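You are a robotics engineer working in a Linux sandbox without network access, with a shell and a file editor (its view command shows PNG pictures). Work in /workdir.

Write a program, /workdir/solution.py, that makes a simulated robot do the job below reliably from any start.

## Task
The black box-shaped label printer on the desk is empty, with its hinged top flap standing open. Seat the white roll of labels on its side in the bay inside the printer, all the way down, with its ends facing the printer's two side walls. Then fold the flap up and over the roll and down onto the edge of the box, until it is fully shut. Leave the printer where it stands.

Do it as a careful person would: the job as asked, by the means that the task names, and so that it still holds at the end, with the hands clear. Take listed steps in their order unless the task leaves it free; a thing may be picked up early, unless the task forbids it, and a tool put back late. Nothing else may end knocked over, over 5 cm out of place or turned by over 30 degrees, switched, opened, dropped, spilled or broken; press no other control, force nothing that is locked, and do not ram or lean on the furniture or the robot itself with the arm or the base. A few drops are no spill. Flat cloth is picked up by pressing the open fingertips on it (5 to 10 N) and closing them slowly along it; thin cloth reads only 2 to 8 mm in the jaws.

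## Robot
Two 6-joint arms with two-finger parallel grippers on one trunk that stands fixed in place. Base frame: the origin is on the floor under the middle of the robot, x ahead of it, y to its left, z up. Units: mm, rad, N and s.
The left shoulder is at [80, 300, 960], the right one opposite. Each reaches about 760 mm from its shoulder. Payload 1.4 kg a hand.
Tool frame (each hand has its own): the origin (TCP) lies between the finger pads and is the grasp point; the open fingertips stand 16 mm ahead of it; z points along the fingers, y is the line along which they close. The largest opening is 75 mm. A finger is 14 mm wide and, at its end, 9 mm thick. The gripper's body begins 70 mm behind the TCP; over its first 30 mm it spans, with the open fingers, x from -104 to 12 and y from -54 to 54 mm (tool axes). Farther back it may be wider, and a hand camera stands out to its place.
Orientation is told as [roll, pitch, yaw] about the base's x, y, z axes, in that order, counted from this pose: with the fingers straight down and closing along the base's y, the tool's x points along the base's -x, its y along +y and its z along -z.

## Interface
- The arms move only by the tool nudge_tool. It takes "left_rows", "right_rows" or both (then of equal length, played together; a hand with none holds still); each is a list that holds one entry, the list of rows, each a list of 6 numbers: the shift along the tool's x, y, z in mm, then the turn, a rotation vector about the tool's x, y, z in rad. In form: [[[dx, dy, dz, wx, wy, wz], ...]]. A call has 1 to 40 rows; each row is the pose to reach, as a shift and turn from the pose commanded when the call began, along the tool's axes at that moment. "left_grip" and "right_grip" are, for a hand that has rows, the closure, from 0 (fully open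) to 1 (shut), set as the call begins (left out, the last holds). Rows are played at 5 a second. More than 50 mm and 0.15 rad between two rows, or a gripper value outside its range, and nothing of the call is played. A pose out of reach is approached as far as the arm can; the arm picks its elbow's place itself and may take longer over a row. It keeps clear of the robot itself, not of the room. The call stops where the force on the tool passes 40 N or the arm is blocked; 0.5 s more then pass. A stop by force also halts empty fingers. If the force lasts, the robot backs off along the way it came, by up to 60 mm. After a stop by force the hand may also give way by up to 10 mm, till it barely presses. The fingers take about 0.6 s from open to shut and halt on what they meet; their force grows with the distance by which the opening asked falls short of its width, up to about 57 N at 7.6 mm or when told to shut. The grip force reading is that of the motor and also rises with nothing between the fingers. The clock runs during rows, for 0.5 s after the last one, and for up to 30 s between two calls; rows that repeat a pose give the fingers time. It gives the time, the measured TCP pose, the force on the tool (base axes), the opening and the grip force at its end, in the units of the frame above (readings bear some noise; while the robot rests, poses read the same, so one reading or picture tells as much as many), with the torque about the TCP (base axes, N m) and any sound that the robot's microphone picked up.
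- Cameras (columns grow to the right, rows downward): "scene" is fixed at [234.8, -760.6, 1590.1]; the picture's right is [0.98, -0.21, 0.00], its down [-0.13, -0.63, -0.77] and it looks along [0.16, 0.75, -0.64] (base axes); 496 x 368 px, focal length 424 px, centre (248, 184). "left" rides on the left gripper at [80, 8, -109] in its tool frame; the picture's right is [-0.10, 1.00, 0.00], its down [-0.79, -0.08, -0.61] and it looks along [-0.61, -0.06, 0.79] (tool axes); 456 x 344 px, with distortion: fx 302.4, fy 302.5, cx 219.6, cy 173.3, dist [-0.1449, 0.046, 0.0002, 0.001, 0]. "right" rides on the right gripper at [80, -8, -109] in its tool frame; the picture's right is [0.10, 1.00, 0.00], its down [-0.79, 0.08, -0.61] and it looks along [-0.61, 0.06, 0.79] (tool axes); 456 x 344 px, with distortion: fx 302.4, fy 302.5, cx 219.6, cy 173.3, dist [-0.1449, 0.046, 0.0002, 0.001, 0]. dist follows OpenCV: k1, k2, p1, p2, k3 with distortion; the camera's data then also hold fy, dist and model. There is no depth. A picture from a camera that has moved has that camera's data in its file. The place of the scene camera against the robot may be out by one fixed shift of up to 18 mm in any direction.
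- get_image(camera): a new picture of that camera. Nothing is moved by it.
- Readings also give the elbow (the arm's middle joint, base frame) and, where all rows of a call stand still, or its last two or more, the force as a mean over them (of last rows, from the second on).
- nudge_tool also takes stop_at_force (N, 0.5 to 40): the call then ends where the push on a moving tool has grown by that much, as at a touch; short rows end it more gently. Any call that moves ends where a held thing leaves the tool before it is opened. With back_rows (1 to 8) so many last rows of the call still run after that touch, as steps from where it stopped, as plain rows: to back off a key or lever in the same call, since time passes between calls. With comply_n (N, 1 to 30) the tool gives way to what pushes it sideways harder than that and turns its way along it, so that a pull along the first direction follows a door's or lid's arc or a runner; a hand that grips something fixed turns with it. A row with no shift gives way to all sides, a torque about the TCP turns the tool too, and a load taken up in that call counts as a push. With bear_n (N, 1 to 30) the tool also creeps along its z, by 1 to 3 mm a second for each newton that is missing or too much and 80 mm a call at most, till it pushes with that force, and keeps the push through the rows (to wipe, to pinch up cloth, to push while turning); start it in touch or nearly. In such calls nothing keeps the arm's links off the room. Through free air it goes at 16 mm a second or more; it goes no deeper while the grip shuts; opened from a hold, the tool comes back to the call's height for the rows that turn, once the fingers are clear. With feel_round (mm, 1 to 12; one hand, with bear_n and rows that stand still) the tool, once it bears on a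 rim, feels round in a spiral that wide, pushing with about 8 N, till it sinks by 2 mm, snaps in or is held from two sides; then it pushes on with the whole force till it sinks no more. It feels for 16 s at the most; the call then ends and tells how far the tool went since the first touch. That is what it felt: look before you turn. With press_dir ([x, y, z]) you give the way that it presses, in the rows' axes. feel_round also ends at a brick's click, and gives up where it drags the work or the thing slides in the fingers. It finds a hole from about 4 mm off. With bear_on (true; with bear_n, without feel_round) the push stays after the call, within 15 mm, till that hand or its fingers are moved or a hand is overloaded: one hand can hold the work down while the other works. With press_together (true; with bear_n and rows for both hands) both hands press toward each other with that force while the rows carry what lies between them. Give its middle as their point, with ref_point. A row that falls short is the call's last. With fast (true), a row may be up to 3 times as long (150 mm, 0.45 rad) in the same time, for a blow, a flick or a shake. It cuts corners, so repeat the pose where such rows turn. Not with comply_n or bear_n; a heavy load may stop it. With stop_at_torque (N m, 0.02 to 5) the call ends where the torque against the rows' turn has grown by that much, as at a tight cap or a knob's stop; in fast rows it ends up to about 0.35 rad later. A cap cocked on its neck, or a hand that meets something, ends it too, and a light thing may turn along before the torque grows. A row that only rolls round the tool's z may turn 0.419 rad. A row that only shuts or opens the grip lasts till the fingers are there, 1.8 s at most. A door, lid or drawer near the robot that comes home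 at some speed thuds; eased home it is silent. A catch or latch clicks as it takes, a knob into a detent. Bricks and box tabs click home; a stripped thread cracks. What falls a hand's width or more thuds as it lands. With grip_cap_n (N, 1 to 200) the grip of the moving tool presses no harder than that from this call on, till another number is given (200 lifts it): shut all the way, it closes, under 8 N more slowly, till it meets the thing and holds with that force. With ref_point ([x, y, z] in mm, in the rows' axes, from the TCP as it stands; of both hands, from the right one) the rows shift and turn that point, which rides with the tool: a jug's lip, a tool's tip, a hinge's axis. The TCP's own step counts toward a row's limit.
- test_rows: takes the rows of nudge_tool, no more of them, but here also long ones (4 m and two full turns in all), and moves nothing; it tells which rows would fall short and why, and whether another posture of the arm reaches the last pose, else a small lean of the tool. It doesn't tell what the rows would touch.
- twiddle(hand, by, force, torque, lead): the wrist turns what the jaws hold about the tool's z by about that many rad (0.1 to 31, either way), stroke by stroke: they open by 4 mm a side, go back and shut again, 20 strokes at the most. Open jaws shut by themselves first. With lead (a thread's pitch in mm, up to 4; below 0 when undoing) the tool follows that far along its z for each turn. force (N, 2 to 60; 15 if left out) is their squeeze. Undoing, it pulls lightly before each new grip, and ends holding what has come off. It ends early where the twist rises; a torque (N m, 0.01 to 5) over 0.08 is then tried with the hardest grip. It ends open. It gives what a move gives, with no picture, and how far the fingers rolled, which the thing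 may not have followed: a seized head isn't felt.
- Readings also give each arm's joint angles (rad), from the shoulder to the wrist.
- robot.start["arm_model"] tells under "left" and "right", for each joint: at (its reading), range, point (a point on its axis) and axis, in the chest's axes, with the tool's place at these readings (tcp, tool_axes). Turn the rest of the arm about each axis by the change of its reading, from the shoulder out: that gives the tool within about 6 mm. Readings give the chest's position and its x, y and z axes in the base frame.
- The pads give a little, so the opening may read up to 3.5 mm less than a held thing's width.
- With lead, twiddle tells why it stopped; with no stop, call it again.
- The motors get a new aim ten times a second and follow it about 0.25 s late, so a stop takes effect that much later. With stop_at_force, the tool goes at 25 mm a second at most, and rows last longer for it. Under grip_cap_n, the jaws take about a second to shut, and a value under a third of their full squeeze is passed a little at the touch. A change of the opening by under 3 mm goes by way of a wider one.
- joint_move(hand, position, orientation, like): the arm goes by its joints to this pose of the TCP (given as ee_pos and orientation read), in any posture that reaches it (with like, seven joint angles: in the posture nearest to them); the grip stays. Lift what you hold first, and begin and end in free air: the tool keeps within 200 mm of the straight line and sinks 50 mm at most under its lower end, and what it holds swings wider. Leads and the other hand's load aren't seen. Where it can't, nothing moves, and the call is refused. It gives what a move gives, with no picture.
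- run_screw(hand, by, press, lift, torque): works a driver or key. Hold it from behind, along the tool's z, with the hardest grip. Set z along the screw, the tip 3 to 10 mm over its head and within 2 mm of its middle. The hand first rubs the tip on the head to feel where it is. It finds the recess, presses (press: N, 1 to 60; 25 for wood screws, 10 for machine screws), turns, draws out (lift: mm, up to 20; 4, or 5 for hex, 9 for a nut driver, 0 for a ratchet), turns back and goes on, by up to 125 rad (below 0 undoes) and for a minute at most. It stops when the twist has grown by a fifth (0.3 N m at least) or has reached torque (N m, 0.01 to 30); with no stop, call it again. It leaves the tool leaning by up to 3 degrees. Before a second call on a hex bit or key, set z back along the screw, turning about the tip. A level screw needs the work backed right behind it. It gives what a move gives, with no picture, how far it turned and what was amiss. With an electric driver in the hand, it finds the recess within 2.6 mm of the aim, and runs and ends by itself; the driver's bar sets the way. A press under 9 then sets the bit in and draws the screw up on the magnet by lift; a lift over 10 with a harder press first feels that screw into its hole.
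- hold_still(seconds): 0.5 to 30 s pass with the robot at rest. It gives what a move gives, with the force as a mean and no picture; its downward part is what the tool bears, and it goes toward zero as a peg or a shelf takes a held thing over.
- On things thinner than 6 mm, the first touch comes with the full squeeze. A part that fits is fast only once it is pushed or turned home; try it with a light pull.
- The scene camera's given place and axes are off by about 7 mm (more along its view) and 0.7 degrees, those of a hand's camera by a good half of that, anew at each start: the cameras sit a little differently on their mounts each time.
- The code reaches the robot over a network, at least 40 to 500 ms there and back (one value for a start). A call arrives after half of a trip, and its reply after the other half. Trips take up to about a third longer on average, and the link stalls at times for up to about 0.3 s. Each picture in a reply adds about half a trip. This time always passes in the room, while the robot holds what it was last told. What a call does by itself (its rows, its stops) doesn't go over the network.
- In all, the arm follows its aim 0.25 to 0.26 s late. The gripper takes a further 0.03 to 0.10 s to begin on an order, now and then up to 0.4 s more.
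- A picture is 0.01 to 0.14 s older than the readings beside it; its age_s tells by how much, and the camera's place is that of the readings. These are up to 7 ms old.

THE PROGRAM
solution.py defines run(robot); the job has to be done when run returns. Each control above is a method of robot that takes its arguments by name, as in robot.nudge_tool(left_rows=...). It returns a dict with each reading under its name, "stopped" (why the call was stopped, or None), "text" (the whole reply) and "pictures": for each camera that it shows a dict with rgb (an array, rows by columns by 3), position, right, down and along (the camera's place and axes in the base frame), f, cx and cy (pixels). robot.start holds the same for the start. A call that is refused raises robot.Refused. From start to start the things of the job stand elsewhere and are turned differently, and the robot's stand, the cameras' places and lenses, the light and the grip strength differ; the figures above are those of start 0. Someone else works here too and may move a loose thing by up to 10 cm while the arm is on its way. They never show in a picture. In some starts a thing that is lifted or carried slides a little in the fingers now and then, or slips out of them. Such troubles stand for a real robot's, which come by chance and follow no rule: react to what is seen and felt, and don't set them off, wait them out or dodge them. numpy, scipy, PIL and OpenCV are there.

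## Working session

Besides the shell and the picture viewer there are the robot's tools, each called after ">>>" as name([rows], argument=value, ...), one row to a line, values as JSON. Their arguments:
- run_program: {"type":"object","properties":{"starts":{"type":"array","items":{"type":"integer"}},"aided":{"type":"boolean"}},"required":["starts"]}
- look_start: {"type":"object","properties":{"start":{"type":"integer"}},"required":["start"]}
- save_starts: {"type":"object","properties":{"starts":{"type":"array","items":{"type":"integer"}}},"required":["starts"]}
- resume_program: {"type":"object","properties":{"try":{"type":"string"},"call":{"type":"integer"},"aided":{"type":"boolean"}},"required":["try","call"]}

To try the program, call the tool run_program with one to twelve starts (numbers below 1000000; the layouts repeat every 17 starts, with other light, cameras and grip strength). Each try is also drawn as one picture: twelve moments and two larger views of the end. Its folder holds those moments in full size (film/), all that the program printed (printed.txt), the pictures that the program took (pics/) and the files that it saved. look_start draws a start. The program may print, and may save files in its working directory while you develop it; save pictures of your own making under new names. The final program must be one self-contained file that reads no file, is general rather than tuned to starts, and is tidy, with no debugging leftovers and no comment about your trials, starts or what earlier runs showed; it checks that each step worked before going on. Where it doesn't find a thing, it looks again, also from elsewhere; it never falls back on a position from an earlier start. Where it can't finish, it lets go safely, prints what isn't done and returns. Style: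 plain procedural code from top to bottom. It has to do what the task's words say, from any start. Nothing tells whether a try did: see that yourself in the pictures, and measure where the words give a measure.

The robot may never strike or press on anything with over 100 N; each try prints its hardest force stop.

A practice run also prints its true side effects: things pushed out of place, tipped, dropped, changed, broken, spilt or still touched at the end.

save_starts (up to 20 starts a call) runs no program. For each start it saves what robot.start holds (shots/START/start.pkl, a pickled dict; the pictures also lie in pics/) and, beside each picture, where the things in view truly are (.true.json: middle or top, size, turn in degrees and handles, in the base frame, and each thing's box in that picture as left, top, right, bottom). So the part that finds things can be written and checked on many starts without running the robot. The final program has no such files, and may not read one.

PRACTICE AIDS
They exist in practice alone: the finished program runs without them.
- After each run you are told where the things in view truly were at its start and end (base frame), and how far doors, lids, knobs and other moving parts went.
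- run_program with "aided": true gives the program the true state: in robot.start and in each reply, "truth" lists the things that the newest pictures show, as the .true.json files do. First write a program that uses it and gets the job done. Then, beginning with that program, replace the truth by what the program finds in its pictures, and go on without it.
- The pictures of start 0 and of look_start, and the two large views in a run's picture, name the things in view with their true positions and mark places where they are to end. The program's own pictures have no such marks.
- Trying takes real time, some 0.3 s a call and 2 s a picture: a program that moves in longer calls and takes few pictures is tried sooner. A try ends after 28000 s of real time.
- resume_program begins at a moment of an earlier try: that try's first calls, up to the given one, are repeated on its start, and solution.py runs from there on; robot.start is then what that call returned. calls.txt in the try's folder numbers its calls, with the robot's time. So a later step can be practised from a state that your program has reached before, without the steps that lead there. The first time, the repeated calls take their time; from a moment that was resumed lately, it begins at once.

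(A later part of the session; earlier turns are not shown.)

```bash
cd /workdir/dev; cat p1_geom.py p0_const.py p2_kin.py
```

```text
from types import SimpleNamespace

import cv2
import numpy as np
from scipy.optimize import least_squares
from scipy.spatial.transform import Rotation

X, Y, Z = np.eye(3)


# ---------------------------------------------------------------- poses (4 x 4 matrices)

def frame(position=(0, 0, 0), turn=(0, 0, 0)):
    pose = np.eye(4)
    pose[:3, :3] = cv2.Rodrigues(np.array(turn, float))[0]
    pose[:3, 3] = position
    return pose


def inv(pose):
    return np.linalg.inv(pose)


def apply(pose, points):
    return np.asarray(points, float) @ pose[:3, :3].T + pose[:3, 3]


def turn_of(pose):
    return Rotation.from_matrix(pose[:3, :3]).as_rotvec()


def yaw_of(pose):
    return np.arctan2(pose[1, 0], pose[0, 0])


def unit(vectors):
    return vectors / (np.linalg.norm(vectors, axis=-1, keepdims=True) + 1e-12)


def wrap(angle, period=2 * np.pi):
    return (angle + period / 2) % period - period / 2


def raised(pose, height):
    return frame(height * Z) @ pose


def backed(pose, distance):
    return pose @ frame(-distance * Z)


DOWNWARD = frame(turn=np.pi * Y)


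def read_pose(reply, hand):
    turn = Rotation.from_euler("xyz", reply[hand + "_orientation"]).as_rotvec()
    return frame(reply[hand + "_ee_pos"], turn) @ DOWNWARD

DESK = 750.0
LEVER = 200.0                       # mm that count as much as one radian

# The roll's frame: origin in its middle, x along its axis.
ROLL_RADIUS, ROLL_HALF, CORE_RADIUS = 35.0, 50.0, 12.5

# The printer's frame: origin on the desk under the bay's middle, x toward the hinge, z up.
BOX_FRONT, BOX_BACK, BOX_HALF, BOX_TOP, BOX_CORNER = -113.5, 65.0, 74.3, 74.6, 17.0
GUIDE_TOP, SEAT = 61.5, 43.0        # top of the bay's end guides; height of a seated roll's axis
HINGE, LID_OPEN = np.array([63.0, 0.0, 76.0]), np.radians(100)
LID_HALF = 73.5
LID_PROFILE = [(-2.6, 0), (-2.6, 22), (-29, 50), (-135, 50), (-179.5, 10), (-179.5, 0)]

# One finger's outline as the hand camera sees it, in tool axes, y counted from its pad.
FINGER = np.array([[-39.6, 0.3, -32.6], [-15.9, 0, 3.2], [-4.3, 0, 14.9], [5, 0.2, 16],
                   [6.9, 2.2, 15], [7.4, 6.9, -13.1], [8.6, 21.1, -50.3]])

# Balls (x, y, z, radius) in tool axes that cover the open hand, its camera and the wrist.
HAND_BALLS = np.array(
    [[x, side * y, z, radius] for side in (-1, 1) for x, y, z, radius in
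     [(0, 42, 10, 6), (-4, 43, -8, 8), (-2, 47, -30, 9), (-24, 43, -20, 8), (0, 52, -52, 12), (-22, 52, -48, 11),
      (-45, 48, -45, 11), (-66, 52, -51, 11), (-86, 52, -52, 12),
      (-4, 46, -80, 17), (-45, 44, -80, 18), (-88, 40, -82, 18)]]
    + [[-4, 0, -84, 17], [-88, 0, -84, 17], [-44, 0, -115, 40], [-44, 0, -167, 48], [35, 0, -122, 14], [84, 0, -113, 22]])

STICTION = np.array([0.002, 0.011, 0, 0.006, 0.004, 0.004, 0.004])    # rad that each joint trails its aim by
OFFSET_SPREAD = np.array([0.015, 0.025, 0.001, 0.03, 0.04, 0.04, 0.07])    # rad that a joint's reading may be off by

BAY_HEIGHTS = np.array([128, 103, 78, 58])    # of the roll's axis on its way into the bay
LID_EDGE, LID_HALF_SHUT = [-181, 0, 7], np.radians(42)


# ---------------------------------------------------------------- arm model

def make_arm(start, hand):
    model = start["arm_model"][hand]
    chest = frame(start["chest position"], Rotation.from_matrix(np.array(start["chest axes"]).T).as_rotvec())
    tool = frame(model["tcp"], Rotation.from_matrix(np.array(model["tool_axes"]).T).as_rotvec())
    low, high = np.array(model["range"]).T
    joints = np.array(start[hand + "_joint angles"])
    mount = inv(read_pose(start, hand)) @ make_view(start["pictures"][hand]).pose
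    return SimpleNamespace(
        name=hand, side=1 if hand == "left" else -1, chest=chest, tool=tool, low=low, high=high,
        points=np.array(model["point"]), axes=unit(np.array(model["axis"])), at=np.array(model["at"]),
        offsets=np.zeros(7), sightings=[], aim=joints, lags=np.array([-STICTION, STICTION]), astray=True,
        held=None, mount=mount, given_mount=mount, mount_share=0)


def forward(arm, joints):
    """Tool poses for a batch of true joint angles, and a point on and the direction of each joint's axis."""
    joints = np.reshape(joints, (-1, 7))
    pose = np.tile(arm.chest, (len(joints), 1, 1))
    points, axes = [], []
    for i, (point, axis) in enumerate(zip(arm.points, arm.axes)):
        points.append(pose[:, :3, :3] @ point + pose[:, :3, 3])
        axes.append(pose[:, :3, :3] @ axis)
        step = np.tile(np.eye(4), (len(joints), 1, 1))
        step[:, :3, :3] = Rotation.from_rotvec(np.outer(joints[:, i] - arm.at[i], axis)).as_matrix()
        step[:, :3, 3] = point - step[:, :3, :3] @ point
        pose = pose @ step
    return pose @ arm.tool, np.stack(points, 1), np.stack(axes, 1)


def pose_errors(goals, poses):
    turns = Rotation.from_matrix(goals[:, :3, :3] @ poses[:, :3, :3].transpose(0, 2, 1)).as_rotvec()
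    return np.concatenate([goals[:, :3, 3] - poses[:, :3, 3], LEVER * turns], 1)


def solve_joints(arm, goals):
    """Joint readings for a batch of true poses, and the room to a joint's end or a straight elbow (< 0: none)."""
    goals = np.reshape(goals, (-1, 4, 4))
    joints = np.tile(arm.at, (len(goals), 1))
    for _ in range(30):
        poses, points, axes = forward(arm, joints + arm.offsets)
        error = pose_errors(goals, poses)
        effects = np.concatenate([np.cross(axes, poses[:, None, :3, 3] - points), LEVER * axes], 2)
        damped = effects.transpose(0, 2, 1) @ effects + 20 * np.eye(6)
        step = (effects @ np.linalg.solve(damped, error[..., None]))[..., 0]
        step /= np.maximum(1, np.abs(step).max(1, keepdims=True) / 0.35)
        joints = np.clip(joints + step, arm.low, arm.high)
    room = np.minimum(joints - arm.low, arm.high - joints)[:, arm.high > arm.low].min(1)
    bend = (np.cross(unit(points[:, 3] - points[:, 1]), unit(points[:, 4] - points[:, 3])) * axes[:, 3]).sum(1)
    room = np.minimum(room, np.where(joints[:, 3] < np.pi / 2, bend / 2 - 0.1, 1))
    miss = np.linalg.norm(error, axis=1)
    return joints, np.where(miss < 0.5, room, -miss / LEVER)


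def joints_now(job, arm):
    return np.array(job.reply[arm.name + "_joint angles"])


def tool_pose(job, arm):
    """Where the tool truly is: its reading, corrected by the joints' offsets."""
    read, true = forward(arm, joints_now(job, arm) + [0 * arm.offsets, arm.offsets])[0]
    return true @ inv(read) @ read_pose(job.reply, arm.name)


def arm_balls(arm, joints):
    """Centres and radii of balls that cover the hand, what it holds and the arm, for a batch of readings."""
    poses, points, axes = forward(arm, joints + arm.offsets)
    balls = HAND_BALLS
    if arm.held is not None:
        rims = np.vstack([circle(x, ROLL_RADIUS - 10, 8) for x in (-40, -15, 15, 40)])
        balls = np.vstack([balls, np.column_stack([apply(arm.held, rims), np.full(len(rims), 10)])])
    hand = balls[:, :3] @ poses[:, :3, :3].transpose(0, 2, 1) + poses[:, None, :3, 3]
    links = np.stack([points[:, a] + part * (points[:, b] - points[:, a])
                      for a, b, count in ((1, 3, 5), (3, 4, 5), (4, 5, 2))
                      for part in np.linspace(0, 1, count + 1)[1:]] + [points[:, 5] + 12 * axes[:, 5]], 1)
    return np.concatenate([hand, links], 1), np.concatenate([balls[:, 3], np.full(links.shape[1], 45)])


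def box_distance(points, low, high):
    outside = np.maximum(np.subtract(low, points), np.subtract(points, high))
    return np.linalg.norm(np.maximum(outside, 0), axis=-1) + np.minimum(outside.max(-1), 0)


def lid_distance(points, angle):
    local = apply(inv(lid_frame(angle)), points)
    slope = (local[..., ::2] - LID_PROFILE[3]) @ unit(np.array([-40.0, 44.5]))
    return np.maximum(box_distance(local, [-186, -LID_HALF, 0], [0, LID_HALF, 50]), slope)


def clearance(job, arm, joints, ignore=()):
    """The least distance to the desk, the printer, the roll and the other arm, for a batch of readings."""
    centres, radii = arm_balls(arm, np.reshape(joints, (-1, 7)))
    other = job.arms[arm.side > 0]
    others, other_radii = arm_balls(other, joints_now(job, other)[None])
    gaps = {"desk": centres[..., 2] - DESK + 3,
            "arm": (np.linalg.norm(centres[:, :, None] - others[0], axis=-1) - other_radii).min(-1) - 15}
    if job.printer is not None:
        local = apply(inv(job.printer), centres)
        box = box_distance(local, [BOX_FRONT - 5, -BOX_HALF, -50], [BOX_BACK, BOX_HALF, BOX_TOP + 3])
        gaps["box"] = np.maximum(box, -box_distance(local, [-62, -53, 0], [60, 53, 200]))
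        gaps["lid"] = lid_distance(local, job.lid)
    if job.roll is not None and arm.held is None:
        gaps["roll"] = box_distance(apply(inv(job.roll), centres), [-35, -15, -15], [35, 15, 15]) - 20
    return np.min([(gap - radii).min(1) for name, gap in gaps.items() if name not in ignore], 0)


def choose(job, arm, options, costs, margin, ignore=(), near=None):
    """Index of the cheapest option (a list of poses) that is in reach and clear, or None."""
    options = np.array(options)
    joints, room = solve_joints(arm, options)
    joints, room = joints.reshape(len(options), -1, 7), room.reshape(len(options), -1).min(1)
    far = np.abs(joints[:, 0] - (joints_now(job, arm) if near is None else near)).max(1)
    costs = np.array(costs) + 2 * np.maximum(0.2 - room, 0) + 0.05 * far
    best, best_cost = None, np.inf
    for index in np.argsort(costs):
        if room[index] > 0.06 and costs[index] < best_cost:
            gap = clearance(job, arm, joints[index], ignore).min()
            cost = costs[index] + 0.02 * max(margin + 12 - gap, 0)
            if gap > margin and cost < best_cost:
                best, best_cost = index, cost
    return best


# ---------------------------------------------------------------- moving

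def play(job, arm, path, grip=None):
    """Aim the joints along a path, one row for each entry. False if the robot stopped on the way."""
    closure = {} if grip is None else {arm.name + "_grip": grip}
    poses = forward(arm, np.vstack([arm.aim, path]))[0]
    rows = [np.append(step[:3, 3], turn_of(step)).tolist() for step in inv(poses[0]) @ poses[1:]]
    try:
        job.reply = job.robot.nudge_tool(**{arm.name + "_rows": [rows]}, **closure)
    except job.robot.Refused:
        return False
    arm.aim = path[-1]
    job.clicked |= "click" in job.reply["text"]
    trace(job, "play", arm)
    if job.reply["stopped"] or "short by" in job.reply["text"]:
        arm.aim, arm.astray = joints_now(job, arm), True
        return False
    return True


def take_aim(job, arm):
    """Tell the robot outright to aim where the arm is, so that later rows begin at a known pose."""
    joints = within_range(arm, joints_now(job, arm))
    pose = forward(arm, joints)[0][0]
    orientation = Rotation.from_matrix((pose @ DOWNWARD)[:3, :3]).as_euler("xyz")
    try:
        job.reply = job.robot.joint_move(hand=arm.name, position=pose[:3, 3].tolist(),
                                         orientation=orientation.tolist(), like=joints.tolist())
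    except job.robot.Refused:
        return
    arm.aim, arm.astray = joints, bool(job.reply["stopped"])
    trace(job, "play", arm)


def within_range(arm, joints):
    return np.clip(joints, arm.low + 0.015, arm.high - 0.015) * (arm.high > arm.low)


def glide(job, arm, path):
    """Lead the joints smoothly through these readings, and learn how far friction makes them lag either way."""
    last = joints_now(job, arm)
    lead = np.clip(arm.aim - last, arm.lags[0] - 0.01, arm.lags[1] + 0.01)
    way, rows = np.zeros(7), [arm.aim] * 4
    for joints in path:
        moved = np.abs(joints - last) > STICTION / 2
        way, last = np.where(moved, np.sign(joints - last), way), np.where(moved, joints, last)
        rows.append(within_range(arm, joints + np.select([way < 0, way > 0], arm.lags, lead)))
    rows = np.array(rows + rows[-1:] * 5)
    if not play(job, arm, np.array([np.convolve(angles, [1, 2, 3, 2, 1], "valid") / 9 for angles in rows.T]).T):
        return False
    surprise = np.clip(arm.aim - joints_now(job, arm) - np.where(way < 0, *arm.lags), -0.02, 0.02) * (way != 0)
    trace(job, "glide", arm, target=path[-1], way=way)
    lags = np.sort(arm.lags + surprise * (0.45 + 0.15 * np.array([-way, way])), axis=0)
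    arm.lags = np.clip(lags, -0.022 - STICTION, 0.012 + STICTION)
    return True


def follow(job, arm, corners, speed):
    """Go from where the arm is through these joint readings, at speed mm a row at most."""
    corners = np.vstack([joints_now(job, arm), corners])
    dense = np.vstack([corners[0]] + [np.linspace(a, b, 6)[1:] for a, b in zip(corners, corners[1:])])
    poses = forward(arm, dense)[0]
    steps = pose_errors(poses[1:], poses[:-1])
    steps = np.max([np.linalg.norm(steps[:, :3], axis=1), 1.6 * np.linalg.norm(steps[:, 3:], axis=1),
                    350 * np.abs(np.diff(dense, axis=0))[:, :5].max(1)], axis=0)
    length = np.append(0, np.cumsum(steps + 1e-6))
    count = int(np.ceil(length[-1] / speed))
    path = np.array([np.interp(np.linspace(0, length[-1], count + 1)[1:], length, angles) for angles in dense.T]).T
    return all(glide(job, arm, part) for part in np.array_split(path, 1 + count // 28))


def line_to(job, arm, goal):
    """Joint readings along the straight way to the goal, or None if part of it is out of reach."""
    start = tool_pose(job, arm)
    shift, turn = goal[:3, 3] - start[:3, 3], turn_of(goal @ inv(start))
    count = int(max(np.linalg.norm(shift) / 15, np.linalg.norm(turn) / 0.08)) + 1
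    poses = [frame(start[:3, 3] + part * shift, part * turn) @ frame(turn=turn_of(start))
             for part in np.linspace(0, 1, count + 1)[1:]]
    joints, room = solve_joints(arm, poses)
    return joints if room.min() > 0 else None


def leaned(arm, pose, lean):
    """The pose tipped about the TCP so that the fingers point further away from the shoulder."""
    outward = unit((pose[:3, 3] - apply(arm.chest, arm.points[0])) * [1, 1, 0])
    return frame(pose[:3, 3], lean * np.cross(outward, Z)) @ frame(turn=turn_of(pose))


def move(job, arm, goal, speed=15.0):
    """A short straight move. Where the goal is out of reach, the hand leans as much as it must."""
    path = line_to(job, arm, goal)
    if path is None:
        joints, room = solve_joints(arm, [leaned(arm, goal, lean) for lean in np.arange(0, 0.4, 0.03)])
        path = joints[np.argmax(np.minimum(room, 0.02))]
    return follow(job, arm, path, speed)


def settle(job, arm, goal, within):
    """Move to the goal and correct for what the joints fall short by."""
    for _ in range(4):
        error = pose_errors(goal[None], tool_pose(job, arm)[None])[0]
        if np.linalg.norm(error * [1, 1, 0.5, 0.4, 0.4, 0.4]) < within:
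            break
        if not move(job, arm, goal):
            return False
    return True


def travel(job, arm, goal, margin=22.0):
    """Take the empty hand to the goal on a way that keeps clear of everything known. False if there is none."""
    if arm.astray:
        take_aim(job, arm)
    now, start = joints_now(job, arm), tool_pose(job, arm)
    (end,), room = solve_joints(arm, goal)
    if room[0] <= 0:
        return False
    ways = [line_to(job, arm, goal), np.linspace(now, end, 25)]
    for up, back in ((30, 0), (50, 50), (90, 0), (90, 100), (140, 170)):
        vias = solve_joints(arm, [frame([-back, 0, up]) @ pose for pose in (start, goal)])[0]
        ways.append(np.vstack([np.linspace(now, vias[0], 8), np.linspace(*vias, 20), np.linspace(vias[1], end, 8)]))
    needed = min(margin, clearance(job, arm, [now, end]).min() - 3)
    for way in ways:
        if way is not None and clearance(job, arm, way).min() > needed:
            return follow(job, arm, way, 30)
    return False


def rest(job, arm):
    """Bring the hand back toward the robot, out of the way."""
    goal = frame([260, arm.side * 340, 965], -0.1 * Y) @ DOWNWARD
    if np.linalg.norm(tool_pose(job, arm)[:3, 3] - goal[:3, 3]) < 25 or travel(job, arm, goal):
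        return True
    return move(job, arm, frame([-30, 0, 50]) @ tool_pose(job, arm), 12) and travel(job, arm, goal, 8)


def carry(job, arm, goal):
    """Take what the hand holds straight across to the goal, no higher than what lies between asks for."""
    if arm.astray:
        take_aim(job, arm)
    now, start = joints_now(job, arm), tool_pose(job, arm)
    end = solve_joints(arm, goal)[0][0]
    parts, lifts, leans = np.linspace(0, 1, 15), np.arange(0, 170, 15), np.arange(0, 0.7, 0.1)
    poses = forward(arm, now + np.outer(np.minimum(1.5 * parts, 1), end - now) + arm.offsets)[0]
    poses[:, :3, 3] = start[:3, 3] + np.outer(parts, goal[:3, 3] - start[:3, 3])
    poses[:, 2, 3] = min(start[2, 3], goal[2, 3])
    joints, room = solve_joints(arm, [leaned(arm, raised(pose, lift), lean)
                                      for pose in poses for lift in lifts for lean in leans])
    joints, room = joints.reshape(len(parts), len(lifts), -1, 7), room.reshape(len(parts), len(lifts), -1)
    joints = np.take_along_axis(joints, np.argmax(room > 0.05, 2)[..., None, None], 2)[:, :, 0]
    needed = min(16, clearance(job, arm, [now, end]).min() - 3)
    free = (clearance(job, arm, joints).reshape(len(parts), -1) > needed) & (room.max(2) > 0.05)
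    lowest = np.argmax(free, 1)
    lowest[0], lowest[-1] = np.round((np.array([start[2, 3], goal[2, 3]]) - poses[0, 2, 3]) / lifts[1])
    levels = [min(max(lowest - 3 * np.maximum(np.abs(np.arange(len(parts)) - at) - 1, 0)), len(lifts) - 1)
              for at in range(len(parts))]
    way = [now] + [joints[at, levels[at]] for at in range(1, len(parts) - 1)] + [end]
    dense = np.vstack([np.linspace(a, b, 4) for a, b in zip(way, way[1:])])
    trace(job, "carry", arm, levels=levels, needed=needed, gap=clearance(job, arm, dense).min())
    return clearance(job, arm, dense).min() > needed - 8 and follow(job, arm, way[1:], 18)


def set_grip(job, arm, closure):
    play(job, arm, np.tile(arm.aim, (5, 1)), closure)
```

```bash
cd /workdir/dev; cat p3_cam.py p4_models.py
```

```text
# ---------------------------------------------------------------- pictures and edge fitting

def make_view(picture):
    """A picture with its camera pose, brightness and tint (green against red and blue)."""
    axes = np.array([picture["right"], picture["down"], picture["along"]]).T
    rgb = np.asarray(picture["rgb"], np.float32)
    soft = np.log(cv2.GaussianBlur(rgb, (0, 0), 1.2) + 8)
    return SimpleNamespace(
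        pose=frame(picture["position"], Rotation.from_matrix(axes).as_rotvec()),
        focal=np.array([picture["f"], picture.get("fy", picture["f"])]),
        centre=np.array([picture["cx"], picture["cy"]]),
        dist=np.array(picture.get("dist", np.zeros(5)), float),
        rgb=rgb, grey=cv2.GaussianBlur(rgb.mean(2), (0, 0), 0.6),
        tint=soft[..., 1] - (soft[..., 0] + soft[..., 2]) / 2,
        clear=np.ones(rgb.shape[:2], np.float32))


def pixels(view, points):
    """Pixels of points given in the camera's frame."""
    flat = points[..., :2] / np.maximum(points[..., 2:], 1.0)
    radius2 = np.minimum((flat ** 2).sum(-1, keepdims=True), 1.6)
    k1, k2, p1, p2, k3 = view.dist
    skew = np.array([p2, p1])
    gain = 1 + radius2 * (k1 + radius2 * (k2 + radius2 * k3)) + 2 * (flat @ skew)[..., None]
    return np.clip((flat * gain + radius2 * skew) * view.focal + view.centre, -5000, 5000)


def sample(image, uv):
    """The image's values at pixels uv, 0 outside of it."""
    flat = uv.reshape(-1, 2).astype(np.float32)
    padded = np.concatenate([flat, np.zeros((1024 - len(flat) % 1024, 2), np.float32)])
    values = cv2.remap(image, padded.reshape(-1, 1024, 2), None, cv2.INTER_LINEAR)
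    return values.ravel()[:len(flat)].reshape(uv.shape[:-1])


def paint(view, polygons, grow):
    """Mask that is 0 within grow pixels of the polygons and 1 elsewhere."""
    mask = np.ones_like(view.clear)
    for polygon in polygons:
        corners = np.round(polygon).astype(np.int32)
        cv2.fillPoly(mask, [corners], 0)
        cv2.polylines(mask, [corners], True, 0, 2 * grow + 1)
    return mask


def outline(view, pose, corners):
    """The corners of a convex body that form its outline, clockwise in the picture."""
    points = apply(pose, corners)
    flat = points[:, :2] / np.maximum(points[:, 2:], 1.0)
    return corners[cv2.convexHull(flat.astype(np.float32), returnPoints=False)[:, 0]]


def chain(corners, sign, closed=True):
    """Segments (start, end, sign); sign 1: brighter to the right of the way in the picture, 0: either."""
    corners = np.asarray(corners, float)
    ends = np.roll(corners, -1, 0)
    rows = np.column_stack([corners, ends, np.full(len(corners), sign)])
    return rows if closed else rows[:-1]


def spread(segments, spacing):
    """Points along the segments as rows (point, direction, sign)."""
    along = segments[:, 3:6] - segments[:, :3]
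    counts = np.ceil(np.linalg.norm(along, axis=1) / spacing - 0.01).astype(int).clip(1)
    index = np.repeat(np.arange(len(segments)), counts)
    part = np.concatenate([(np.arange(count) + 0.5) / count for count in counts])
    points = segments[index, :3] + part[:, None] * along[index]
    return np.column_stack([points, unit(along[index]), segments[index, 6]])


def in_picture(view, pose, edges):
    """Pixels of the edge points, their normals to the right, and which of them are in clear view."""
    points = apply(pose, edges[:, :3])
    uv = pixels(view, points)
    way = unit(pixels(view, apply(pose, edges[:, :3] + 0.1 * edges[:, 3:6])) - uv)
    inside = np.all((uv > 3) & (uv < np.array(view.grey.shape[::-1]) - 4), axis=1)
    return uv, way[:, ::-1] * [-1, 1], inside & (points[:, 2] > 20) & (sample(view.clear, uv) > 0.9)


def seek_edges(view, uv, normal, sign, reach, tint_gain):
    """Offset along each normal to the likeliest edge within reach, and its strength from 0 to 1."""
    steps = np.arange(-reach - 1.5, reach + 1.6, 0.5)
    lines = uv[:, None] + steps[:, None] * normal[:, None]
    lines = lines + np.array([-1.5, 0, 1.5])[:, None, None, None] * (normal[:, ::-1] * [1, -1])[:, None]
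    lines = np.clip(lines, 0, np.array(view.grey.shape[::-1]) - 1)
    grey = sample(view.grey, lines).mean(0)
    slope = grey[:, 4:] - grey[:, :-4]
    slope = np.where(sign[:, None] == 0, np.abs(slope), sign[:, None] * slope)
    level = (grey[:, 4:] + grey[:, :-4]) / 2
    if tint_gain:
        tint = sample(view.tint, lines).mean(0)
        lit = np.clip(level / 40 - 2, 0, 1)
        slope = slope + tint_gain * lit * np.clip(tint[:, 4:] - tint[:, :-4], -0.01, 0.01)
    before, peak, after = slope[:, :-2], slope[:, 1:-1], slope[:, 2:]
    strength = np.maximum(peak, 0) ** 2
    strength = strength / (strength + (2.5 + 0.02 * level[:, 1:-1]) ** 2) * (peak >= before) * (peak > after)
    merit = strength * (1 + np.maximum(peak, 0) / 60) * np.exp(-(steps[3:-3] / reach) ** 2)
    at = np.arange(len(uv)), merit.argmax(1)
    fine = 0.25 * (after[at] - before[at]) / np.maximum(2 * peak[at] - before[at] - after[at], 1e-6)
    return steps[3:-3][at[1]] + np.clip(fine, -0.5, 0.5), strength[at]


def fit_edges(view, edges_of, place, count, reaches, tint_gain=0):
    """Fit a model to the picture. place(x) is its pose in the camera, x being count standard deviations.

    The result holds x, the pose, the number of edge points in view and the share that met an edge."""
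    x = np.zeros(count)
    for reach in (*reaches, None):
        pose = place(x)
        edges = edges_of(view, pose)
        uv, normal, seen = in_picture(view, pose, edges)
        if seen.sum() < 12:
            return SimpleNamespace(x=x, pose=pose, seen=0, share=0.0, score=0.0)
        edges, uv, normal = edges[seen], uv[seen], normal[seen]
        offset, strength = seek_edges(view, uv, normal, edges[:, 6], reach or 2, tint_gain)
        if reach is None:
            break
        moved = [pixels(view, apply(place(x + step), edges[:, :3])) for step in 1e-3 * np.eye(count)]
        jacobian = 1e3 * ((np.array(moved) - uv) * normal).sum(2).T
        step = np.zeros(count)
        for width in (0.8, 0.5, 0.4, 0.35):
            miss = (offset - jacobian @ step) / (0.4 + width * reach)
            weighted = jacobian.T * strength / (1 + miss ** 2) ** 2 / (1 + 0.3 * reach) ** 2
            step = np.linalg.solve(weighted @ jacobian + np.eye(count), weighted @ offset - x)
        x = x + step
    met = strength * np.exp(-(offset / 1.3) ** 2)
    return SimpleNamespace(x=x, pose=pose, seen=len(met), share=met.mean(), score=met.sum())


# ---------------------------------------------------------------- edge models

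def lid_frame(angle):
    return frame(HINGE, angle * Y)


def lid_corners(angle):
    return apply(lid_frame(angle), [[x, y, z] for x, z in LID_PROFILE for y in (-LID_HALF, LID_HALF)])


def box_corners():
    side = BOX_HALF - BOX_CORNER
    back, front = BOX_BACK - BOX_CORNER, BOX_FRONT + BOX_CORNER
    ring = np.array([[x + BOX_CORNER * np.cos(angle), y + BOX_CORNER * np.sin(angle), 0]
                     for k, (x, y) in enumerate([(back, side), (front, side), (front, -side), (back, -side)])
                     for angle in (k + np.linspace(0, 1, 4)) * np.pi / 2])
    return np.vstack([ring + BOX_TOP * Z, 0.977 * ring + 3 * Z])


def circle(x, radius, count):
    angles = np.linspace(0, 2 * np.pi, count, endpoint=False)
    return np.column_stack([np.full(count, x), radius * np.cos(angles), radius * np.sin(angles)])


def top_face(x0, x1, y0, y1, z):
    return chain([[x0, y0, z], [x0, y1, z], [x1, y1, z], [x1, y0, z]], 1)


BOX = box_corners()
ROLL = np.vstack([circle(-ROLL_HALF, ROLL_RADIUS, 48), circle(ROLL_HALF, ROLL_RADIUS, 48)])
DECK_EDGES = spread(np.vstack([
    top_face(-68, -62.8, -52.4, 52.4, 77.4),
    chain([[-110.4, -56.6, 72], [-114.4, -56.6, 72], [-114.4, 56.6, 72], [-110.4, 56.6, 72]], 0, False)]), 4)
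BAY_EDGES = spread(np.vstack([
    top_face(-44, 44, 53.1, 58.9, GUIDE_TOP), top_face(-44, 44, -58.9, -53.1, GUIDE_TOP),
    top_face(37.7, 42.2, -53, 53, 35.7)[::2], top_face(-42.2, -37.7, -53, 53, 35.7)[::2]]), 4)


def beside(view, pose, edges, rim):
    """The edge points that the body with this outline doesn't cover in the picture."""
    mask = paint(view, [pixels(view, apply(pose, rim))], 2)
    return edges[sample(mask, pixels(view, apply(pose, edges[:, :3]))) > 0.5]


def shows_from_bay(eye, points):
    """Which points inside the printer (its frame) the eye sees over the walls and the guides."""
    def crossing(height):
        return np.abs(points + (eye - points) * ((height - points[:, 2]) / (eye[2] - points[:, 2]))[:, None])
    over_walls = (points[:, 2] > BOX_TOP) | np.all(crossing(BOX_TOP)[:, :2] < [58, 69], axis=1)
    return over_walls & ((points[:, 2] > GUIDE_TOP - 1) | (crossing(GUIDE_TOP)[:, 1] < 52))


def printer_outline(view, pose, lid_angle=LID_OPEN):
    box, lid = outline(view, pose, BOX), outline(view, pose, lid_corners(lid_angle))
    return np.vstack([beside(view, pose, spread(chain(box, -1), 4), lid),
                      beside(view, pose, spread(chain(lid, -1), 6), box)])


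def printer_edges(view, pose, lid_angle=LID_OPEN):
    inner = np.vstack([DECK_EDGES, BAY_EDGES[shows_from_bay(inv(pose)[:3, 3], BAY_EDGES[:, :3])]])
    inner = beside(view, pose, inner, outline(view, pose, lid_corners(lid_angle)))
    return np.vstack([printer_outline(view, pose, lid_angle), inner])


def roll_outline(view, pose, sign=0):
    return spread(chain(outline(view, pose, ROLL), sign), 4.6)


def roll_edges(view, pose, sign=0):
    """The roll's outline and, where an end shows, that end's near rim and its core."""
    eye = inv(pose)[:3, 3]
    edges = roll_outline(view, pose, sign)
    if abs(eye[0]) < ROLL_HALF + 0.12 * np.linalg.norm(eye):
        return edges
    end = np.sign(eye[0])
    rim = spread(chain(circle(end * ROLL_HALF, ROLL_RADIUS, 48), 0), 5)
    core = spread(chain(circle(end * ROLL_HALF, CORE_RADIUS, 18), end), 5)
    return np.vstack([edges, rim[rim[:, 1:3] @ eye[1:] > ROLL_RADIUS ** 2], core])


def finger_edges(hand, width):
    finger = FINGER + width / 2 * Y
    side = 1 if hand == "left" else -1
    slide = np.array([[6.3, width / 2 - 5, -63.4], [6.6, width / 2 - 31, -63.6]]) * [1, side, 1]
    return spread(np.vstack([chain(finger, -1, False), chain(finger * [1, -1, 1], 1, False),
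                             chain(slide, side, False)]), 2.5)


def mask_fingers(view, mount, width):
    finger = np.vstack([[-60, 0, -64], FINGER, [8, 26, -68], [0, 26, -100]]) + width / 2 * Y
    body = np.array([[7, -62, -62], [7, 62, -62], [7, 62, -90], [7, -62, -90]])
    shapes = [finger, finger * [1, -1, 1], body]
    view.clear = paint(view, [pixels(view, apply(inv(mount), shape)) for shape in shapes], 4)


# ---------------------------------------------------------------- finding things in a picture

DESK_BLOCKS = [(x, y, 0) for x in range(300, 801, 100) for y in range(-600, 601, 100)]


def contrast(view, cue, uv, inward):
    """How much higher the cue is inside than outside, for a batch of outlines."""
    clear = sample(view.clear, uv + inward) * sample(view.clear, uv - inward)
    steps = (sample(cue, uv + inward) - sample(cue, uv - inward)) * clear
    return steps.sum(1) / (clear.sum(1) + 0.3 * len(inward))


def scan(view, cue, outline_of, poses, count, blocks=DESK_BLOCKS):
    """The best places for an outline with the cue high inside; poses give the heights and turns to try."""
    to_camera = inv(view.pose)
    shifts = np.array([[x, y, 0] for x in range(-45, 50, 10) for y in range(-45, 50, 10)], float)
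    size = np.array(cue.shape[::-1])
    found = []
    for block in blocks:
        middle = apply(to_camera, np.add(block, (DESK + 40) * Z))
        if middle[2] < 60 or np.any(np.abs(pixels(view, middle) - size / 2) > size / 2 + 60):
            continue
        gap = 7 * view.focal[0] / middle[2]
        for pose in poses:
            pose = frame(block) @ pose
            edges = outline_of(view, to_camera @ pose)
            if len(edges) < 20:
                continue
            kept = edges[::1 + len(edges) // 50]
            normal = in_picture(view, to_camera @ pose, kept)[1]
            uv = pixels(view, apply(to_camera, apply(pose, kept[:, :3]) + shifts[:, None]))
            scores = contrast(view, cue, uv, gap * normal)
            found.append((scores.max(), frame(shifts[scores.argmax()]) @ pose))
    best = []
    for _, pose in sorted(found, key=lambda entry: -entry[0]):
        if len(best) < count and all(np.linalg.norm(pose[:3, 3] - other[:3, 3]) > 25
                                     or abs(pose[:3, 0] @ other[:3, 0]) < 0.9 for other in best):
            best.append(pose)
    return best


def placing(view, pose, shift, turn):
    """place(x) for a thing that may lie shift and turn away on the desk; the camera may be off as well."""
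    def place(x):
        camera = view.pivot @ frame(view.doubt[0] * x[:3], view.doubt[1] * x[3:6]) @ inv(view.pivot) @ view.pose
        moved = frame(pose[:3, 3] + shift * np.append(x[6:8], 0), turn * x[8] * Z) @ frame(turn=turn_of(pose))
        return inv(camera) @ moved
    return place


def reaches_for(view, pose, millimetres):
    """Shrinking search ranges, in pixels, for a thing that may be that far from its expected place."""
    first = millimetres * view.focal[0] / np.linalg.norm(pose[:3, 3] - view.pose[:3, 3])
    return [reach for reach in (32, 24, 17, 12, 8, 6, 4) if reach <= max(first, 6)] + [3, 2, 2]


def fit_printer(view, pose, doubt=12, lid_angle=LID_OPEN):
    found = fit_edges(view, lambda *where: printer_edges(*where, lid_angle),
                      placing(view, pose, doubt, doubt / 100), 9, reaches_for(view, pose, doubt))
    found.world = view.pose @ found.pose
    found.good = found.share > 0.5 and found.score > 60
    return found


def refit_printer(view, pose, lid_angle=LID_OPEN):
    """The best of several fits begun to either side, since the bay's parallel edges look alike."""
    shifts = [(0, y, 0) for y in (0, -4, 4, -8, 8, -13, 13)] + [(-6, 0, 0), (6, 0, 0)]
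    return max((fit_printer(view, pose @ frame(shift), 5, lid_angle) for shift in shifts), key=lambda fit: fit.share)


def dark_cue(view):
    dark = np.clip((0.6 - view.grey / np.percentile(view.grey, 85)) / 0.25, 0, 1)
    return cv2.GaussianBlur(dark.astype(np.float32), (0, 0), 1.5)


def find_printer(view, lid_angle=LID_OPEN):
    turns = [frame(DESK * Z, yaw * Z) for yaw in np.linspace(-0.6, 0.6, 7)]
    poses = scan(view, dark_cue(view), lambda *where: printer_outline(*where, lid_angle), turns, 6)
    fits = [fit_printer(view, pose, 12, lid_angle) for pose in poses]
    return max((fit for fit in fits if fit.good), key=lambda fit: fit.score, default=None)


def sweep_for_printer(view, printer):
    """The printer's best fit in a picture whose camera may point ten degrees and more from where it is read."""
    pose = inv(view.pose) @ printer
    edges = printer_outline(view, pose)
    tilts = np.linspace(-0.27, 0.27, 19)
    turns = np.array([frame(turn=(a, b, c)) for a in tilts for b in tilts for c in np.linspace(-0.15, 0.15, 5)])
    uv = pixels(view, apply(pose, edges[:, :3]) @ turns[:, :3, :3].transpose(0, 2, 1))
    scores = contrast(view, dark_cue(view), uv, 7 * in_picture(view, pose, edges)[1])
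    fits = [fit_printer(view, view.pose @ turn @ pose, 20) for turn in turns[np.argsort(-scores)[:5]]]
    return refit_printer(view, max(fits, key=lambda fit: fit.share).world)


def paper_cue(view):
    """1 where the picture is as white as paper, 0 on the pinkish desk and on dark things."""
    light = view.grey > 0.55 * np.percentile(view.grey, 90)
    counts, bins = np.histogram(view.tint[light], 200, (-0.3, 0.3))
    desk = bins[np.argmax(np.convolve(counts, [1, 2, 1], "same"))] + 0.0015
    white = np.clip((view.tint - desk - 0.004) / 0.011, 0, 1) * (view.tint < desk + 0.06)
    return cv2.GaussianBlur((white * (view.grey > 0.4 * np.percentile(view.grey, 90))).astype(np.float32), (0, 0), 1.5)


def fit_roll(view, pose, doubt=12):
    found = fit_edges(view, roll_edges, placing(view, pose, doubt, doubt / 50), 9,
                      reaches_for(view, pose, doubt), 500)
    found.world = view.pose @ found.pose
    found.white, found.shown = roll_cover(view, found.pose, paper_cue(view))
    ripple = np.abs(view.grey - cv2.GaussianBlur(view.grey, (0, 0), 2)) / (view.grey + 8)
    found.rough = roll_cover(view, found.pose, (ripple > 0.03).astype(np.float32))[0]
    enough_white = 0.3 if found.share > 0.72 and found.score > 70 else 0.6
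    found.good = found.share > 0.58 and found.score > 45 and found.white > enough_white and found.rough < 0.35
    return found


def roll_cover(view, pose, cue):
    """The cue's mean within the roll's outline, and the share of the roll that is in view."""
    uv = pixels(view, apply(pose, np.vstack([ROLL[::4] * [along, 0.7, 0.7] for along in (0.15, 0.5, 0.8)])))
    clear = sample(view.clear, uv)
    return (sample(cue, uv) * clear).sum() / (clear.sum() + 1), clear.mean()


def find_roll(view, ruled_out=()):
    turns = [frame((DESK + ROLL_RADIUS) * Z, yaw * Z) for yaw in np.arange(10) * np.pi / 10]
    turns.append(frame((DESK + ROLL_HALF) * Z, np.pi / 2 * Y))
    fits = [fit_roll(view, pose) for pose in scan(view, paper_cue(view), roll_outline, turns, 8)]
    fits = [fit for fit in fits if all(np.linalg.norm(fit.world[:2, 3] - pose[:2, 3]) > 25 for pose in ruled_out)]
    return max((fit for fit in fits if fit.good), key=lambda fit: fit.share * fit.white, default=None)


def fit_roll_in(view, printer, pose, doubt):
    """Fit the roll where it lies in or on the printer, at any height and tilt."""
    def edges_of(view, in_camera):
        edges, local = roll_edges(view, in_camera, 1), inv(printer) @ view.pose @ in_camera
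        return edges[shows_from_bay(apply(inv(printer), view.pose[:3, 3]), apply(local, edges[:, :3]))]

    def place(x):
        return inv(view.pose) @ pose @ frame(doubt * x[:3], doubt / 60 * np.append(0, x[3:]))
    found = fit_edges(view, edges_of, place, 5, reaches_for(view, pose, doubt))
    found.world = view.pose @ found.pose
    found.white, found.shown = roll_cover(view, found.pose, light_cue(view))
    found.good = found.share > 0.55 and found.white > 0.6 and found.shown > 0.4
    return found


def light_cue(view):
    return np.clip(5 * view.grey / np.percentile(view.grey, 95) - 1.3, 0, 1).astype(np.float32)


def find_roll_in(view, printer):
    turns = [frame((DESK + height) * Z, yaw * Z) @ frame(turn=tilt * Y) for height in (60, 100)
             for yaw in np.arange(8) * np.pi / 8 for tilt in (0, -0.4, 0.4, -0.9, 0.9)]
    blocks = [apply(printer, [x, 0, 0]) * [1, 1, 0] for x in (0, -80)]
    fits = [fit_roll_in(view, printer, pose, 15) for pose in scan(view, light_cue(view), roll_outline, turns, 10, blocks)]
    return max((fit for fit in fits if fit.good), key=lambda fit: fit.share, default=None)
```

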